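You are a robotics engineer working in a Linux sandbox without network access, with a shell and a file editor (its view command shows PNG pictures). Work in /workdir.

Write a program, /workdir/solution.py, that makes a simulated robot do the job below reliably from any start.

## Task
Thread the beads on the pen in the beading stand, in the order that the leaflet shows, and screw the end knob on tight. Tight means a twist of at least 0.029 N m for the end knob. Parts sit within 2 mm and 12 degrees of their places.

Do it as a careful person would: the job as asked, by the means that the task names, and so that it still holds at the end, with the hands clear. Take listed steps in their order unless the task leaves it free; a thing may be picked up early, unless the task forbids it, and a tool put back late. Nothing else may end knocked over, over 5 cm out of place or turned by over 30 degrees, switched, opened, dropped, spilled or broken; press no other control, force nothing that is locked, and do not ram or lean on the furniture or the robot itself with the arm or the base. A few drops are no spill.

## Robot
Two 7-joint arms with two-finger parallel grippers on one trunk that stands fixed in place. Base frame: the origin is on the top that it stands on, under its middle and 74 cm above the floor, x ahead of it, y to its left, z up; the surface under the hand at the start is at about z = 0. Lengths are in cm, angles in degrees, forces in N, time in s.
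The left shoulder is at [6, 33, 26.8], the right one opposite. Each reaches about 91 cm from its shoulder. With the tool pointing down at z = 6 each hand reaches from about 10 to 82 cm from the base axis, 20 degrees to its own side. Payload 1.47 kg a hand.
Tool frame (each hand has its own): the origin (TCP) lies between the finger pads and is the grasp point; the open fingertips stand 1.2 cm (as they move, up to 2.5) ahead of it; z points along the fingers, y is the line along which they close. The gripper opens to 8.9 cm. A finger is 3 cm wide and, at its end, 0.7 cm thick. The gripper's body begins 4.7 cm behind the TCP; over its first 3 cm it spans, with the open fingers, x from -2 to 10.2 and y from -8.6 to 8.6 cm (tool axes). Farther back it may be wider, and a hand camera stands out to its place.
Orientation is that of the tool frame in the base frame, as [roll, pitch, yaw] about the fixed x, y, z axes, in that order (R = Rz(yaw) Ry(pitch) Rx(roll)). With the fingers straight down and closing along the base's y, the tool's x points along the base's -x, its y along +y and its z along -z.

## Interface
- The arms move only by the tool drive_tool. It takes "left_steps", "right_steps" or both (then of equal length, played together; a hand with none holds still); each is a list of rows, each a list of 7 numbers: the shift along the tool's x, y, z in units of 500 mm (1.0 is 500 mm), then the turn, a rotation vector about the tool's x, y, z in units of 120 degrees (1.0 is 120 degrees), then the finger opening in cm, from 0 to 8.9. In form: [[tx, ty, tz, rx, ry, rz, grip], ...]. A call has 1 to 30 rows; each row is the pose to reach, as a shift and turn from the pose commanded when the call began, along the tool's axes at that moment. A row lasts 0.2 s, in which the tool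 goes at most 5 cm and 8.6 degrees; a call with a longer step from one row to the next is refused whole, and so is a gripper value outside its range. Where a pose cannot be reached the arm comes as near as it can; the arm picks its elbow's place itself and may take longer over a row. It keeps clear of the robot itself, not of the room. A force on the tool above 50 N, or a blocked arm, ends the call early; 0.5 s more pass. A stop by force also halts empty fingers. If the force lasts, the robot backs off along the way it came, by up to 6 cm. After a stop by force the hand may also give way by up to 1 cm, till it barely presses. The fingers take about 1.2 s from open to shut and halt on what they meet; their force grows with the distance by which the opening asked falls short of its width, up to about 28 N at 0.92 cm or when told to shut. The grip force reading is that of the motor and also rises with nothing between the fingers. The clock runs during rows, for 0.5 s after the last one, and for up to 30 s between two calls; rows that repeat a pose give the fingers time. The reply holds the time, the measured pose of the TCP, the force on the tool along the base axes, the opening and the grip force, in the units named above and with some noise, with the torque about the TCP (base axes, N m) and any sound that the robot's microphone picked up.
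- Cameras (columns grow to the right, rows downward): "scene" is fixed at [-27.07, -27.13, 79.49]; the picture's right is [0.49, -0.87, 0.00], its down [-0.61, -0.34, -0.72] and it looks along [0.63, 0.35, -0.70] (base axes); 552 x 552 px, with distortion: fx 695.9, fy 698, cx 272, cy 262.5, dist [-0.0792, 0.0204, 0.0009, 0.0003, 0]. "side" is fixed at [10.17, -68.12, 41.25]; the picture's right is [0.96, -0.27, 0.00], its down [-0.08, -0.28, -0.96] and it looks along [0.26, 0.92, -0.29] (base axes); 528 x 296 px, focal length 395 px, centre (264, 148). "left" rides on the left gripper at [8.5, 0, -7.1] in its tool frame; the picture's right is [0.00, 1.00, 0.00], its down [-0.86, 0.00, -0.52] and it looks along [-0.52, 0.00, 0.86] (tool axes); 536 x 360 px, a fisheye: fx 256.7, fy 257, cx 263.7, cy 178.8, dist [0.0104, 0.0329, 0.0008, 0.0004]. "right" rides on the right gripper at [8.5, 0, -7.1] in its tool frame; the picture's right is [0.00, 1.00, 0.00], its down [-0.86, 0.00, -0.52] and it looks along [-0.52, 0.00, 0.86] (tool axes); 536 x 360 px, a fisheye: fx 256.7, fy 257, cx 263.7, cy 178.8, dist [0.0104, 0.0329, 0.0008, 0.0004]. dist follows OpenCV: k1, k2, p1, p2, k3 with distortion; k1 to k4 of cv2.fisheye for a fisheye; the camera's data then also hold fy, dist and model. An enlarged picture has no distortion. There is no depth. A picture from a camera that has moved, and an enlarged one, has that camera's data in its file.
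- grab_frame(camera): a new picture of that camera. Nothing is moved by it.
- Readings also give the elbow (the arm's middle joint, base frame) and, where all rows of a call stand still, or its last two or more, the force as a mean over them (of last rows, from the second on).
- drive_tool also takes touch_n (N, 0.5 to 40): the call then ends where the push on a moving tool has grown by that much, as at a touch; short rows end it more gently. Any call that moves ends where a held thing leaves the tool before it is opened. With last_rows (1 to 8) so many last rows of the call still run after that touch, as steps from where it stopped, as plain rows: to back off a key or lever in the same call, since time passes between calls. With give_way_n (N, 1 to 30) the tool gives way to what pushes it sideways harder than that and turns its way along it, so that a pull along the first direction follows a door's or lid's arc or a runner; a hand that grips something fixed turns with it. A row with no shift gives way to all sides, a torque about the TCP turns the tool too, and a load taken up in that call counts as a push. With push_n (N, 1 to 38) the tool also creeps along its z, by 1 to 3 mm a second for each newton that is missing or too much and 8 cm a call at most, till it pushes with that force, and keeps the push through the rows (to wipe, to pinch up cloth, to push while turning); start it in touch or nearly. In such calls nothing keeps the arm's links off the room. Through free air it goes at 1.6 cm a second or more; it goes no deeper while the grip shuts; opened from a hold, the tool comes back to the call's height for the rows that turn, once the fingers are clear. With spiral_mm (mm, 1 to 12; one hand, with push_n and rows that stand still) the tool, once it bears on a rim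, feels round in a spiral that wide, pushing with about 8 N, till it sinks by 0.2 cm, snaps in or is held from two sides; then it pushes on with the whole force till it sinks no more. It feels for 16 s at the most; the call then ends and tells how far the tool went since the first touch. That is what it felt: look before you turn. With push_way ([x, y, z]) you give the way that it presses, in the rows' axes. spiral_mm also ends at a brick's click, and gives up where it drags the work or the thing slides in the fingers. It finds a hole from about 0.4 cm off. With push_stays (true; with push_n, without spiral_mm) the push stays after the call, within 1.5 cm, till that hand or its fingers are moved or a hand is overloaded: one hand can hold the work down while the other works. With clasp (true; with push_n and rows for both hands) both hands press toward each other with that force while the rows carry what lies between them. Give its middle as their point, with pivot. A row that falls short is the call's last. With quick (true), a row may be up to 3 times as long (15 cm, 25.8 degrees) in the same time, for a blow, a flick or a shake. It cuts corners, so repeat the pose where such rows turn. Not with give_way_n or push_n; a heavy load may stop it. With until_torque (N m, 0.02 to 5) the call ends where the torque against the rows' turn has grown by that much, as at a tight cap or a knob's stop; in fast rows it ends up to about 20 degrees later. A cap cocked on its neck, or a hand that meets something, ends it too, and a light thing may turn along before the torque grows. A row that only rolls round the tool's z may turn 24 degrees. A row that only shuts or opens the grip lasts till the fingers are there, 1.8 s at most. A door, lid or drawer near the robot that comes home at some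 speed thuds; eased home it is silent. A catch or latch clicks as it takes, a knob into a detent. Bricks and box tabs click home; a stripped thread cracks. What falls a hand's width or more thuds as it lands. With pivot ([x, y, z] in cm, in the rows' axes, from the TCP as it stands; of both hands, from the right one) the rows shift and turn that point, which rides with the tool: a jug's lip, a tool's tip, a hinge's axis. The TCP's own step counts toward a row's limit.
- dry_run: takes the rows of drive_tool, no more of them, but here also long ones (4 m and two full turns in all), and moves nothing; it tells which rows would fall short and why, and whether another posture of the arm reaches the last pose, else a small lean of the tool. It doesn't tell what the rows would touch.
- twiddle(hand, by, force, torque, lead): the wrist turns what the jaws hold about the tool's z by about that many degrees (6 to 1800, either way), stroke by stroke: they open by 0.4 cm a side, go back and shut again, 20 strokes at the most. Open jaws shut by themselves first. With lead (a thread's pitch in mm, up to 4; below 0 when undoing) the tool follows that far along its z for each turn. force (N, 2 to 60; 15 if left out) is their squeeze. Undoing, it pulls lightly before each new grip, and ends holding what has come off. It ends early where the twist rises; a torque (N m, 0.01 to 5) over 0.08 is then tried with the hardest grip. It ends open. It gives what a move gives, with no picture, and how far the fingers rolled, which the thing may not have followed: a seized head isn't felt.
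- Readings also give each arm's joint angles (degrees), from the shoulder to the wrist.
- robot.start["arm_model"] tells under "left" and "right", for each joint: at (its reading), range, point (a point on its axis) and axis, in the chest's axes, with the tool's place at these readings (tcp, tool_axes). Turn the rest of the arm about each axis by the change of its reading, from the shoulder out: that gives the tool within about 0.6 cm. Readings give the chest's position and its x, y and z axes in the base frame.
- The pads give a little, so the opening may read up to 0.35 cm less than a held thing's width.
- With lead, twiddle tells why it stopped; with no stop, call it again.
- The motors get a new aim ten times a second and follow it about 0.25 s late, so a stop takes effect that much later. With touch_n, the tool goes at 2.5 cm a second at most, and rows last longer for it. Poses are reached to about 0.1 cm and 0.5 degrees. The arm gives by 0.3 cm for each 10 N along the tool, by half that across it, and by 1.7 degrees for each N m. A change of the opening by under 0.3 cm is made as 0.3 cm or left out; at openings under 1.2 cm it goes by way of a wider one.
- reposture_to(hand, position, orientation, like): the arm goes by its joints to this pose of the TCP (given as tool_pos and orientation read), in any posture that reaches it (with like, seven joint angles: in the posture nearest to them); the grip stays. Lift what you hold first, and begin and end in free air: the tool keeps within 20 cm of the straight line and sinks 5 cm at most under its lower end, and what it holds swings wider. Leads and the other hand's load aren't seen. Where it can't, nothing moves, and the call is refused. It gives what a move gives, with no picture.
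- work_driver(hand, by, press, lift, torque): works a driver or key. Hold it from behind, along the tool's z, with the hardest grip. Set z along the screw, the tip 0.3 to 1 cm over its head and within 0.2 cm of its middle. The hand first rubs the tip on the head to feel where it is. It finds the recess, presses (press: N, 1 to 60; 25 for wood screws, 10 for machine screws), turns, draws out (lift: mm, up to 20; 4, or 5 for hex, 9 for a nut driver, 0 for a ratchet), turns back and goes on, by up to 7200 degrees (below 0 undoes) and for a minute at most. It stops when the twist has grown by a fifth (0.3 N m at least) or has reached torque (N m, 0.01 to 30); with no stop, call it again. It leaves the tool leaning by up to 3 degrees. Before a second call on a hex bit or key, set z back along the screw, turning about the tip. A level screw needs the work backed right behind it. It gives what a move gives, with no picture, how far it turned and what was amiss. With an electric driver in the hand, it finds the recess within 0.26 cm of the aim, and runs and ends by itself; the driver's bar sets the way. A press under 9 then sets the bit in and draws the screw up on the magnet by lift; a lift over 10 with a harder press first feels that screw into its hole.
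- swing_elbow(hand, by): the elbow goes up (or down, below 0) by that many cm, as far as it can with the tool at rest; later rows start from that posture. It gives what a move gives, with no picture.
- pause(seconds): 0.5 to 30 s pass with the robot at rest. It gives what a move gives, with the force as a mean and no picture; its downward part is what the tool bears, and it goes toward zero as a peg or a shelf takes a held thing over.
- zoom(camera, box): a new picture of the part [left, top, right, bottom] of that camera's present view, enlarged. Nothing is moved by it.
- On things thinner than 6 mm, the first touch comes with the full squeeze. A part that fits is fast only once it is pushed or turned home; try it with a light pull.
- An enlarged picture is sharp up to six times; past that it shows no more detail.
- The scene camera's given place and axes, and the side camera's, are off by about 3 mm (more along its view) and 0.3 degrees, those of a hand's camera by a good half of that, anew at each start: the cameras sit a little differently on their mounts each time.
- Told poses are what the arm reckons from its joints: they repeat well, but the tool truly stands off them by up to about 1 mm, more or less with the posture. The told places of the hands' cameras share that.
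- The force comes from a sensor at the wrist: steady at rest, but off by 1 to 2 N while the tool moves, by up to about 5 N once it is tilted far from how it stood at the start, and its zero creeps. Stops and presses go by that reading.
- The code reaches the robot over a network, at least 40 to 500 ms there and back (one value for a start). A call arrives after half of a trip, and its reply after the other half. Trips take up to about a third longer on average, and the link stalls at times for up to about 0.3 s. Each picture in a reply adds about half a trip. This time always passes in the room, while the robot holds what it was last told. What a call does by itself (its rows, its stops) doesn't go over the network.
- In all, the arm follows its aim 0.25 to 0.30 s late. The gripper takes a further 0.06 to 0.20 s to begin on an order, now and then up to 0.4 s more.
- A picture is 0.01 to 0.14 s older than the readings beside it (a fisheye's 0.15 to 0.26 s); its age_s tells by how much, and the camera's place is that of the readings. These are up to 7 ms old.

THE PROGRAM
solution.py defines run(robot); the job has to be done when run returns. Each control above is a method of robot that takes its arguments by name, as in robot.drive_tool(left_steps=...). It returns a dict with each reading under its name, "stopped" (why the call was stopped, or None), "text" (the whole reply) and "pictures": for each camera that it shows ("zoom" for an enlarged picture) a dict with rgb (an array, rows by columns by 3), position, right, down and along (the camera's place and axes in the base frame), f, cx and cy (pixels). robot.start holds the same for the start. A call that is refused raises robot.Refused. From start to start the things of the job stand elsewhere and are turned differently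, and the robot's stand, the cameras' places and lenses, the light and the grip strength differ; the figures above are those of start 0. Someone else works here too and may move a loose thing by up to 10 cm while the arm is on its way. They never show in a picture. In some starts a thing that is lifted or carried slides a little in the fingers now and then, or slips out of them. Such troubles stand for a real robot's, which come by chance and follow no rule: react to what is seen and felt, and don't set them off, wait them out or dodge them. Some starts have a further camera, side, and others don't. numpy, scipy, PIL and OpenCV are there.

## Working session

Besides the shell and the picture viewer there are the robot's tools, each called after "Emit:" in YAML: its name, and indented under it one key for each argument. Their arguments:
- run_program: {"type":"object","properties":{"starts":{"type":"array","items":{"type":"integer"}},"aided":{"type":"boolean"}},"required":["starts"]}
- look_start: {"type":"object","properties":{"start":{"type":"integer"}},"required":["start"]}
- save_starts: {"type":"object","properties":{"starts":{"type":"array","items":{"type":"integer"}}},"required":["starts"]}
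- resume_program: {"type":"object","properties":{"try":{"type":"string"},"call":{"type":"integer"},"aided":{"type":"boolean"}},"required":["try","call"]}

Start 0 reads:
time: 0.0
left_tool_pos: [42.38, 18.46, 30.68]
left_orientation: [180.0, 0.1, -180.0]
left_force: [0.0, 0.0, 0.0]
left_wrist_torque: [0.0, 0.0, 0.0]
left_opening: 8.88
left_grasp_force: 0.0
left_joint angles: [63.0, -21.3, -34.7, 121.0, -12.3, 77.0, -147.1]
left_elbow: [5.61, 40.19, 55.71]
right_tool_pos: [36.87, -13.21, 33.31]
right_orientation: [180.0, 0.0, 180.0]
right_force: [0.0, 0.0, 0.0]
right_wrist_torque: [0.0, 0.0, 0.0]
right_opening: 8.88
right_grasp_force: 0.0
right_joint angles: [56.1, -23.3, -18.8, 121.1, -7.4, 81.1, -140.2]
right_elbow: [3.5, -39.82, 55.7]
chest position: [-0.01, 0.0, 26.8]
chest axes: [[1.0, 0.0004, 0.0], [-0.0004, 1.0, 0.0], [0.0, 0.0, 1.0]]
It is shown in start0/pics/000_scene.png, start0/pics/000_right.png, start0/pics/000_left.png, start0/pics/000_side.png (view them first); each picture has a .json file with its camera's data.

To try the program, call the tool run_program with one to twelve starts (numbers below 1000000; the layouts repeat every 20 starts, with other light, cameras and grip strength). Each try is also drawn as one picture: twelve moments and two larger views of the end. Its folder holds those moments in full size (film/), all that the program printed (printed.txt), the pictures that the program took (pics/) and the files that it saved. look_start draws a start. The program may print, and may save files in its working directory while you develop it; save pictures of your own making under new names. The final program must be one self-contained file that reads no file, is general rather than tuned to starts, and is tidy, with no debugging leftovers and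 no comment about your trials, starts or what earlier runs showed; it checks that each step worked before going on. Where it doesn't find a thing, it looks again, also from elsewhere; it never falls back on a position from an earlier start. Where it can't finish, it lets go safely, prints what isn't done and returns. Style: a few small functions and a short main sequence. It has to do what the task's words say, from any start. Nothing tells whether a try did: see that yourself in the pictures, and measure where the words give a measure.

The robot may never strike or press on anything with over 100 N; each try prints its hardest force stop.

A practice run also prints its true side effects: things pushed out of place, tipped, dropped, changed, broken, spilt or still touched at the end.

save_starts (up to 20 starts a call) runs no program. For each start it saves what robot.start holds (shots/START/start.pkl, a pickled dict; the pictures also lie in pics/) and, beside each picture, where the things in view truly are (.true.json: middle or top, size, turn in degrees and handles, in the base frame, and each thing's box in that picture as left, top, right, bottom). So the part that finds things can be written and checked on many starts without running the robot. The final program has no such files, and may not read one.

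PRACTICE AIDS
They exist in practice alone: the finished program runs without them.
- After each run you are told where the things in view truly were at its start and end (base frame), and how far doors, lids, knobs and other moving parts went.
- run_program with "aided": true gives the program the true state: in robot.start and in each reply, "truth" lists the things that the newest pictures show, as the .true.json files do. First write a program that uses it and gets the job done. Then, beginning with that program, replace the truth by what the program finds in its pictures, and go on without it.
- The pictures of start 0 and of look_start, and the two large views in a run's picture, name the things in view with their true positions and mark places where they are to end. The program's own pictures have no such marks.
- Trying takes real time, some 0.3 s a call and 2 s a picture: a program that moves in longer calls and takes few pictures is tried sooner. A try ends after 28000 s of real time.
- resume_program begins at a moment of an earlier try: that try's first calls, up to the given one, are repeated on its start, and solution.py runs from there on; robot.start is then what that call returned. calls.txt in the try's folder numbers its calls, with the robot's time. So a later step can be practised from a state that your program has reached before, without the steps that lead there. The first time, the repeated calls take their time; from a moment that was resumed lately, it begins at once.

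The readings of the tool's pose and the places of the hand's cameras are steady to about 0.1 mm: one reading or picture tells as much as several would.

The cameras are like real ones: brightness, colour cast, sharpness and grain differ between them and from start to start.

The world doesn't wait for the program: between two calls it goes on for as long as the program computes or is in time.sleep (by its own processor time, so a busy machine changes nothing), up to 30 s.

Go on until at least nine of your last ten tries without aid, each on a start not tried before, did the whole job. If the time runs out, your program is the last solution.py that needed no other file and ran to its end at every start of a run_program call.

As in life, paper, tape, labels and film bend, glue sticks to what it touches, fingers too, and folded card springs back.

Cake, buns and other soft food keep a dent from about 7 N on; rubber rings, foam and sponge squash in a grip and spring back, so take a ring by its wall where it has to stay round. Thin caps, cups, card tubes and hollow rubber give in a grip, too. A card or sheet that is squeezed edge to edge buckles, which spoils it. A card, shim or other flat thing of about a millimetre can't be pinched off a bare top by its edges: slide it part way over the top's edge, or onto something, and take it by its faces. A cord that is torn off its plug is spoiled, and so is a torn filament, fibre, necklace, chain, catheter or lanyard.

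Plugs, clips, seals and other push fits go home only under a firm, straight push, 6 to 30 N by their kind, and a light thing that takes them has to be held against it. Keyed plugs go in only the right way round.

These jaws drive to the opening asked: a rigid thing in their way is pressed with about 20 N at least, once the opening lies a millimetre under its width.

```bash
cd /workdir; ls -laR . | head -50; cat start0/pics/*.json; nproc; python -V
```

```text
.:
total 16
drwxr-xr-x  4 agent agent 4096 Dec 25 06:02 .
drwxr-xr-x 22 root  root  4096 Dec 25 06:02 ..
drwxr-xr-x  2 agent agent 4096 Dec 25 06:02 pics
drwxr-xr-x  3 agent agent 4096 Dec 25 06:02 start0

./pics:
total 8
drwxr-xr-x 2 agent agent 4096 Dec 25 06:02 .
drwxr-xr-x 4 agent agent 4096 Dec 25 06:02 ..

./start0:
total 12
drwxr-xr-x 3 agent agent 4096 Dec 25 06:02 .
drwxr-xr-x 4 agent agent 4096 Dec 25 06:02 ..
drwxr-xr-x 2 agent agent 4096 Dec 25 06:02 pics

./start0/pics:
total 1276
drwxr-xr-x 2 agent agent   4096 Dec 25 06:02 .
drwxr-xr-x 3 agent agent   4096 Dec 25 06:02 ..
-rw-r--r-- 1 agent agent    265 Jan  1  1970 000_left.json
-rw-r--r-- 1 agent agent 293189 Jan  1  1970 000_left.png
-rw-r--r-- 1 agent agent    266 Jan  1  1970 000_right.json
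-rw-r--r-- 1 agent agent 306396 Jan  1  1970 000_right.png
-rw-r--r-- 1 agent agent    275 Jan  1  1970 000_scene.json
-rw-r--r-- 1 agent agent 452484 Jan  1  1970 000_scene.png
-rw-r--r-- 1 agent agent    194 Jan  1  1970 000_side.json
-rw-r--r-- 1 agent agent 222888 Jan  1  1970 000_side.png
{"position": [33.91, 18.4, 37.73], "right": [-0.001, 1.0, 0.0009], "down": [0.8557, 0.0004, 0.5175], "along": [0.5175, 0.0014, -0.8557], "f": 256.7, "cx": 263.7, "cy": 178.8, "fy": 257.0, "dist": [0.0104, 0.0329, 0.0008, 0.0004], "model": "fisheye", "age_s": 0.219}{"position": [28.36, -13.21, 40.33], "right": [-0.0018, 1.0, 0.0003], "down": [0.856, 0.0013, 0.5169], "along": [0.5169, 0.0011, -0.856], "f": 256.7, "cx": 263.7, "cy": 178.8, "fy": 257.0, "dist": [0.0104, 0.0329, 0.0008, 0.0004], "model": "fisheye", "age_s": 0.202}{"position": [-27.07, -27.13, 79.49], "right": [0.4875, -0.8731, 0.0], "down": [-0.6083, -0.3397, -0.7173], "along": [0.6263, 0.3497, -0.6967], "f": 695.9, "cx": 272.0, "cy": 262.5, "fy": 698.0, "dist": [-0.0792, 0.0204, 0.0009, 0.0003, 0], "model": "radial", "age_s": 0.049}{"position": [10.17, -68.12, 41.25], "right": [0.9633, -0.2684, 0.0], "down": [-0.0773, -0.2775, -0.9576], "along": [0.257, 0.9225, -0.288], "f": 394.6, "cx": 264.0, "cy": 148.0, "age_s": 0.025}2
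Python 3.13.15
```

View /workdir/start0/pics/000_scene.png

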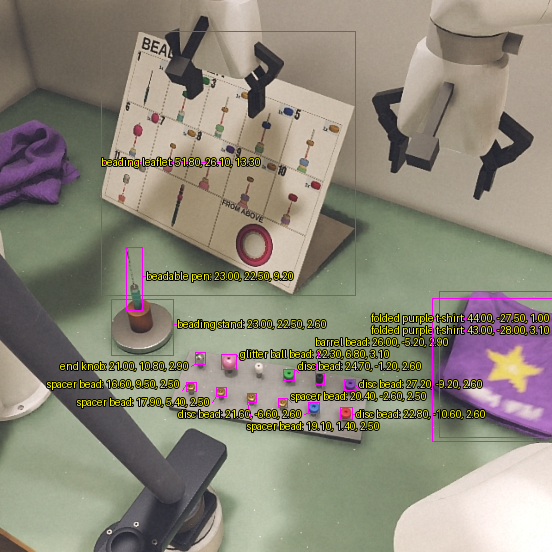

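View /workdir/start0/pics/000_right.png

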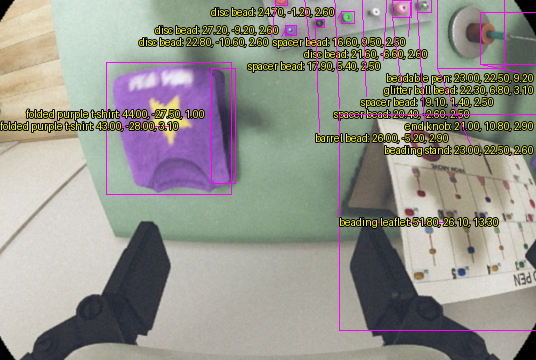

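View /workdir/start0/pics/000_left.png

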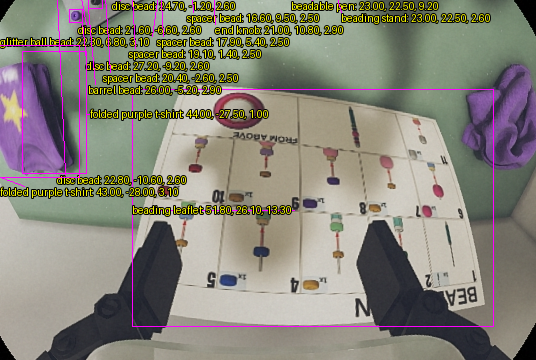

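View /workdir/start0/pics/000_side.png

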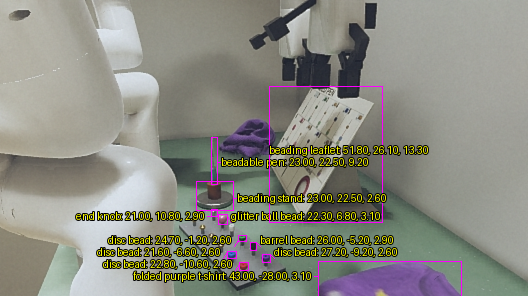

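Emit:
save_starts:
  starts: [0,1,2,3,4,5,6,7,8,9,10,11,12,13,14,15,16,17,18,19]

```text
shots/0: start.pkl, pics/000_scene.true.json, pics/000_right.true.json, pics/000_left.true.json, pics/000_side.true.json
shots/1: start.pkl, pics/000_scene.true.json, pics/000_right.true.json, pics/000_left.true.json, pics/000_side.true.json
shots/2: start.pkl, pics/000_scene.true.json, pics/000_right.true.json, pics/000_left.true.json, pics/000_side.true.json
shots/3: start.pkl, pics/000_scene.true.json, pics/000_right.true.json, pics/000_left.true.json, pics/000_side.true.json
shots/4: start.pkl, pics/000_scene.true.json, pics/000_right.true.json, pics/000_left.true.json, pics/000_side.true.json
shots/5: start.pkl, pics/000_scene.true.json, pics/000_right.true.json, pics/000_left.true.json, pics/000_side.true.json
shots/6: start.pkl, pics/000_scene.true.json, pics/000_right.true.json, pics/000_left.true.json, pics/000_side.true.json
shots/7: start.pkl, pics/000_scene.true.json, pics/000_right.true.json, pics/000_left.true.json, pics/000_side.true.json
shots/8: start.pkl, pics/000_scene.true.json, pics/000_right.true.json, pics/000_left.true.json, pics/000_side.true.json
shots/9: start.pkl, pics/000_scene.true.json, pics/000_right.true.json, pics/000_left.true.json, pics/000_side.true.json
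shots/10: start.pkl, pics/000_scene.true.json, pics/000_right.true.json, pics/000_left.true.json, pics/000_side.true.json
shots/11: start.pkl, pics/000_scene.true.json, pics/000_right.true.json, pics/000_left.true.json, pics/000_side.true.json
shots/12: start.pkl, pics/000_scene.true.json, pics/000_right.true.json, pics/000_left.true.json, pics/000_side.true.json
shots/13: start.pkl, pics/000_scene.true.json, pics/000_right.true.json, pics/000_left.true.json, pics/000_side.true.json
shots/14: start.pkl, pics/000_scene.true.json, pics/000_right.true.json, pics/000_left.true.json, pics/000_side.true.json
shots/15: start.pkl, pics/000_scene.true.json, pics/000_right.true.json, pics/000_left.true.json, pics/000_side.true.json
shots/16: start.pkl, pics/000_scene.true.json, pics/000_right.true.json, pics/000_left.true.json, pics/000_side.true.json
shots/17: start.pkl, pics/000_scene.true.json, pics/000_right.true.json, pics/000_left.true.json, pics/000_side.true.json
shots/18: start.pkl, pics/000_scene.true.json, pics/000_right.true.json, pics/000_left.true.json, pics/000_side.true.json
shots/19: start.pkl, pics/000_scene.true.json, pics/000_right.true.json, pics/000_left.true.json, pics/000_side.true.json
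```

```bash
cd /workdir; ls shots/0 shots/0/pics; cat shots/0/pics/000_scene.true.json; python -c "
import pickle
s=pickle.load(open('shots/0/start.pkl','rb'))
for k,v in s.items():
    if k=='pictures':
        for c,p in v.items(): print(c,{a:(b if a!='rgb' else b.shape) for a,b in p.items()})
    else: print(k,repr(v))
"; pip list 2>/dev/null
```

```text
shots/0:
pics
start.pkl

shots/0/pics:
000_left.json
000_left.png
000_left.true.json
000_right.json
000_right.png
000_right.true.json
000_scene.json
000_scene.png
000_scene.true.json
000_side.json
000_side.png
000_side.true.json
{"time_s": 0.0, "things": [{"name": "beadable pen", "centre": [23.0, 22.5, 9.2], "size": [1.1, 1.3, 15.6], "yaw": -90.0, "tilt": 0, "foot_top_z": [1.4, 17.0], "box": [126, 247, 142, 310]}, {"name": "disc bead", "centre": [24.7, -1.2, 2.6], "size": [1.5, 1.5, 0.8], "yaw": 107.0, "tilt": 0, "foot_top_z": [2.2, 3.0], "box": [283, 369, 294, 380]}, {"name": "spacer bead", "centre": [16.6, 9.5, 2.5], "size": [1.2, 1.2, 0.5], "yaw": 107.0, "tilt": 0, "foot_top_z": [2.2, 2.7], "box": [186, 382, 196, 391]}, {"name": "disc bead", "centre": [21.6, -6.6, 2.6], "size": [1.5, 1.5, 0.8], "yaw": 107.0, "tilt": 0, "foot_top_z": [2.2, 3.0], "box": [308, 402, 319, 413]}, {"name": "spacer bead", "centre": [17.9, 5.4, 2.5], "size": [1.2, 1.2, 0.5], "yaw": 107.0, "tilt": 0, "foot_top_z": [2.2, 2.7], "box": [216, 387, 226, 396]}, {"name": "glitter ball bead", "centre": [22.3, 6.8, 3.1], "size": [2.1, 2.1, 1.8], "yaw": 107.0, "tilt": 0, "foot_top_z": [2.2, 4.1], "box": [221, 354, 236, 369]}, {"name": "spacer bead", "centre": [19.1, 1.4, 2.5], "size": [1.2, 1.2, 0.5], "yaw": 107.0, "tilt": 0, "foot_top_z": [2.2, 2.7], "box": [247, 393, 256, 402]}, {"name": "disc bead", "centre": [27.2, -9.2, 2.6], "size": [1.5, 1.5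, 0.8], "yaw": 107.0, "tilt": 0, "foot_top_z": [2.2, 3.0], "box": [344, 379, 355, 390]}, {"name": "spacer bead", "centre": [20.4, -2.6, 2.5], "size": [1.2, 1.2, 0.5], "yaw": 107.0, "tilt": 0, "foot_top_z": [2.2, 2.7], "box": [278, 398, 287, 407]}, {"name": "disc bead", "centre": [22.8, -10.6, 2.6], "size": [1.5, 1.5, 0.8], "yaw": 107.0, "tilt": 0, "foot_top_z": [2.2, 3.0], "box": [340, 407, 352, 419]}, {"name": "end knob", "centre": [21.0, 10.8, 2.9], "size": [1.3, 1.3, 1.4], "yaw": 107.0, "tilt": 0, "foot_top_z": [2.2, 3.6], "box": [195, 352, 205, 364]}, {"name": "beading leaflet", "centre": [51.8, 26.1, 13.3], "size": [42.0, 19.3, 26.5], "yaw": -96.0, "tilt": 0, "foot_top_z": [0.0, 26.5], "box": [101, 31, 355, 295]}, {"name": "barrel bead", "centre": [26.0, -5.2, 2.9], "size": [1.1, 1.1, 1.3], "yaw": 107.0, "tilt": 0, "foot_top_z": [2.2, 3.5], "box": [315, 373, 324, 384]}, {"name": "folded purple t-shirt", "centre": [43.0, -28.0, 3.1], "size": [18.9, 22.9, 2.1], "yaw": -89.0, "tilt": 0, "foot_top_z": [2.1, 4.2], "box": [439, 291, 564, 437]}, {"name": "beading stand", "centre": [23.0, 22.5, 2.6], "size": [9.2, 9.2, 5.2], "yaw": -90.0, "tilt": 0, "foot_top_z": [0.0, 5.2], "box": [111, 299, 173, 355]}, {"name": "folded purple t-shirt", "centre": [44.0, -27.5, 1.0], "size": [18.9, 22.9, 2.1], "yaw": -91.0, "tilt": 0, "foot_top_z": [-0.2, 2.2], "box": [432, 298, 554, 441]}]}stopped None
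text 'time: 0.0\nleft_tool_pos: [42.38, 18.46, 30.68]\nleft_orientation: [180.0, 0.1, -180.0]\nleft_force: [0.0, 0.0, 0.0]\nleft_wrist_torque: [0.0, 0.0, 0.0]\nleft_opening: 8.88\nleft_grasp_force: 0.0\nleft_joint angles: [63.0, -21.3, -34.7, 121.0, -12.3, 77.0, -147.1]\nleft_elbow: [5.61, 40.19, 55.71]\nright_tool_pos: [36.87, -13.21, 33.31]\nright_orientation: [180.0, 0.0, 180.0]\nright_force: [0.0, 0.0, 0.0]\nright_wrist_torque: [0.0, 0.0, 0.0]\nright_opening: 8.88\nright_grasp_force: 0.0\nright_joint angles: [56.1, -23.3, -18.8, 121.1, -7.4, 81.1, -140.2]\nright_elbow: [3.5, -39.82, 55.7]\nchest position: [-0.01, 0.0, 26.8]\nchest axes: [[1.0, 0.0004, 0.0], [-0.0004, 1.0, 0.0], [0.0, 0.0, 1.0]]'
time 0.0
left_tool_pos [42.38, 18.46, 30.68]
left_orientation [180.0, 0.1, -180.0]
left_force [0.0, 0.0, 0.0]
left_wrist_torque [0.0, 0.0, 0.0]
left_opening 8.88
left_grasp_force 0.0
left_joint angles [63.0, -21.3, -34.7, 121.0, -12.3, 77.0, -147.1]
left_elbow [5.61, 40.19, 55.71]
right_tool_pos [36.87, -13.21, 33.31]
right_orientation [180.0, 0.0, 180.0]
right_force [0.0, 0.0, 0.0]
right_wrist_torque [0.0, 0.0, 0.0]
right_opening 8.88
right_grasp_force 0.0
right_joint angles [56.1, -23.3, -18.8, 121.1, -7.4, 81.1, -140.2]
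right_elbow [3.5, -39.82, 55.7]
chest position [-0.01, 0.0, 26.8]
chest axes [[1.0, 0.0004, 0.0], [-0.0004, 1.0, 0.0], [0.0, 0.0, 1.0]]
scene {'position': array([-27.07, -27.13,  79.49]), 'right': array([ 0.4875, -0.8731,  0.    ]), 'down': array([-0.6083, -0.3397, -0.7173]), 'along': array([ 0.6263,  0.3497, -0.6967]), 'f': 695.9, 'cx': 272.0, 'cy': 262.5, 'fy': 698.0, 'dist': array([-0.0792,  0.0204,  0.0009,  0.0003,  0.    ]), 'model': 'radial', 'age_s': 0.049, 'rgb': (552, 552, 3)}
right {'position': array([ 28.36, -13.21,  40.33]), 'right': array([-1.8e-03,  1.0e+00,  3.0e-04]), 'down': array([0.856 , 0.0013, 0.5169]), 'along': array([ 0.5169,  0.0011, -0.856 ]), 'f': 256.7, 'cx': 263.7, 'cy': 178.8, 'fy': 257.0, 'dist': array([0.0104, 0.0329, 0.0008, 0.0004]), 'model': 'fisheye', 'age_s': 0.202, 'rgb': (360, 536, 3)}
left {'position': array([33.91, 18.4 , 37.73]), 'right': array([-1.e-03,  1.e+00,  9.e-04]), 'down': array([8.557e-01, 4.000e-04, 5.175e-01]), 'along': array([ 0.5175,  0.0014, -0.8557]), 'f': 256.7, 'cx': 263.7, 'cy': 178.8, 'fy': 257.0, 'dist': array([0.0104, 0.0329, 0.0008, 0.0004]), 'model': 'fisheye', 'age_s': 0.219, 'rgb': (360, 536, 3)}
side {'position': array([ 10.17, -68.12,  41.25]), 'right': array([ 0.9633, -0.2684,  0.    ]), 'down': array([-0.0773, -0.2775, -0.9576]), 'along': array([ 0.257 ,  0.9225, -0.288 ]), 'f': 394.6, 'cx': 264.0, 'cy': 148.0, 'age_s': 0.025, 'rgb': (296, 528, 3)}
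arm_model {'left': {'at': [62.99, -21.26, -34.72, 121.01, -12.3, 76.98, -147.08], 'range': [[-175.0, 175.0], [-116.0, 118.0], [-175.0, 175.0], [-3.0, 181.0], [-175.0, 175.0], [-95.0, 178.0], [-175.0, 175.0]], 'point': [[6.0, 33.0, 0.0], [6.0, 33.0, 0.0], [1.17, 42.47, 27.31], [5.66, 40.24, 28.87], [36.0, 22.55, 28.56], [36.0, 22.55, 28.56], [42.39, 18.43, 18.86]], 'axis': [[0.0, 0.0, -1.0], [0.8909, 0.4542, 0.0], [0.1647, -0.3231, -0.9319], [0.4913, 0.8462, -0.2065], [-0.8179, 0.5297, 0.2247], [0.5438, 0.8392, 0.001], [-0.001, -0.0005, 1.0]], 'slides': [False, False, False, False, False, False, False], 'tcp': [42.4, 18.43, 3.88], 'tool_axes': [[-1.0, 0.0004, -0.001], [0.0004, 1.0, 0.0005], [0.001, 0.0005, -1.0]]}, 'right': {'at': [56.1, -23.25, -18.84, 121.09, -7.42, 81.11, -140.17], 'range': [[-175.0, 175.0], [-116.0, 118.0], [-175.0, 175.0], [-3.0, 181.0], [-175.0, 175.0], [-95.0, 178.0], [-175.0, 175.0]], 'point': [[6.0, -33.0, 0.0], [6.0, -33.0, 0.0], [-0.45, -42.6, 26.92], [3.5, -39.76, 28.89], [31.04, -18.08, 31.19], [31.04, -18.08, 31.19], [36.87, -13.21, 21.49]], 'axis': [[0.0, 0.0, 1.0], [-0.83, 0.5577, 0.0], [-0.2202, -0.3277, 0.9188], [-0.62, 0.7741, 0.1275], [0.7586, 0.633, -0.1544], [-0.6407, 0.7678, -0.0002], [0.0002, 0.0, -1.0]], 'slides': [False, False, False, False, False, False, False], 'tcp': [36.88, -13.21, 6.51], 'tool_axes': [[-1.0, -0.0003, -0.0002], [-0.0003, 1.0, 0.0], [0.0002, 0.0, -1.0]]}}
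```

```bash
cd /workdir; mkdir -p v; python -c "
import pickle,numpy as np,cv2
for g in range(0,20,4):
    ims=[]
    for i in range(g,g+4):
        s=pickle.load(open(f'shots/{i}/start.pkl','rb'))
        im=s['pictures']['scene']['rgb'][:,:,::-1].copy()
        print(i,im.shape,s['pictures']['scene']['position'],s['pictures']['scene']['along'],s['pictures']['scene']['f'],s['left_tool_pos'],s['right_tool_pos'],s['chest position'])
        im=cv2.resize(im,(700,700),interpolation=cv2.INTER_CUBIC)
        cv2.putText(im,str(i),(10,30),0,1,(0,0,255),2)
        ims.append(im)
    cv2.imwrite(f'v/scenes{g}.png',np.vstack([np.hstack(ims[:2]),np.hstack(ims[2:])]))
"
```

```text
0 (552, 552, 3) [-27.07 -27.13  79.49] [ 0.6263  0.3497 -0.6967] 695.9 [42.38, 18.46, 30.68] [36.87, -13.21, 33.31] [-0.01, 0.0, 26.8]
1 (552, 552, 3) [-38.51  61.45  40.74] [ 0.5276 -0.8064 -0.2671] 695.9 [35.69, 16.11, 36.12] [54.97, -33.02, 35.66] [0.01, -0.01, 26.8]
2 (552, 552, 3) [ 23.05 -50.68  74.16] [ 0.114   0.6957 -0.7093] 695.9 [34.88, 17.81, 33.49] [38.75, -5.66, 36.48] [-0.01, 0.01, 26.82]
3 (552, 552, 3) [ 34.56 -74.9   41.56] [-0.157   0.9442 -0.2894] 686.8 [38.77, 5.43, 30.84] [34.09, -19.36, 39.31] [0.0, -0.01, 26.8]
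4 (552, 552, 3) [28.41 78.55 64.89] [-0.1367 -0.7833 -0.6064] 695.9 [37.8, 26.76, 33.53] [46.23, -2.25, 34.91] [0.02, 0.01, 26.81]
5 (552, 552, 3) [-15.43 -34.48  70.67] [ 0.5252  0.5524 -0.6473] 667.7 [45.91, 38.6, 29.59] [38.33, -8.1, 32.13] [0.01, 0.01, 26.8]
6 (552, 552, 3) [ 31.91 -62.24  62.14] [-0.105   0.8447 -0.5248] 640.0 [35.27, 16.98, 36.37] [35.47, -16.75, 36.53] [-0.0, -0.02, 26.79]
7 (552, 552, 3) [ 38.71 -72.85  36.75] [-0.1737  0.9513 -0.2546] 695.9 [36.41, 14.32, 37.0] [35.24, -17.15, 33.11] [0.0, 0.0, 26.79]
8 (552, 552, 3) [34.65 64.36 60.5 ] [-0.203  -0.7909 -0.5773] 695.9 [46.24, 0.37, 36.14] [30.49, -24.54, 38.61] [-0.0, -0.0, 26.81]
9 (552, 552, 3) [-14.05   1.55  98.31] [ 0.4752 -0.0419 -0.8789] 695.9 [38.66, 6.39, 33.61] [37.91, -26.67, 35.0] [0.01, -0.0, 26.82]
10 (552, 552, 3) [ 26.92 -75.53  36.81] [-0.0055  0.9701 -0.2426] 674.1 [31.67, 4.79, 40.18] [32.57, -21.81, 38.72] [0.02, -0.01, 26.81]
11 (552, 552, 3) [ 24.69 -82.31  37.41] [ 0.0371  0.9735 -0.2255] 695.9 [31.85, 3.25, 37.21] [35.42, -29.78, 37.16] [-0.01, -0.0, 26.8]
12 (552, 552, 3) [-9.98 -0.77 78.59] [ 0.4189 -0.0534 -0.9065] 234.6 [46.28, -1.07, 30.69] [36.48, -52.67, 37.91] [0.01, 0.0, 26.8]
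13 (552, 552, 3) [ 16.45 -70.73  42.83] [ 0.2465  0.9177 -0.3117] 665.7 [50.04, 8.88, 29.37] [41.98, -19.51, 30.79] [-0.01, 0.01, 26.79]
14 (552, 552, 3) [ 10.23 -83.56  77.22] [ 0.3118  0.7    -0.6425] 695.9 [38.74, -5.58, 32.26] [40.66, -51.35, 33.75] [-0.0, 0.01, 26.8]
15 (552, 552, 3) [-10.15  -1.49  78.58] [ 0.4064 -0.1031 -0.9079] 234.4 [38.89, -4.79, 33.33] [40.46, -52.91, 30.52] [-0.02, 0.0, 26.8]
16 (552, 552, 3) [-12.53  22.69  84.7 ] [ 0.4312 -0.4799 -0.7641] 588.5 [46.17, -3.26, 34.75] [35.26, -50.21, 32.58] [-0.0, -0.02, 26.81]
17 (552, 552, 3) [-44.21 -58.82  44.42] [ 0.6033  0.7452 -0.284 ] 695.9 [38.39, 7.82, 38.5] [36.29, -28.67, 37.93] [-0.01, -0.01, 26.8]
18 (552, 552, 3) [  4.9  -38.4   85.35] [ 0.2137  0.6006 -0.7704] 689.7 [42.59, 17.97, 29.94] [43.49, -15.81, 29.31] [0.01, 0.01, 26.79]
19 (552, 552, 3) [ 12.23 -77.32  79.03] [ 0.2419  0.6802 -0.692 ] 695.9 [31.87, -3.53, 40.15] [39.55, -42.12, 39.35] [0.0, -0.01, 26.79]
```

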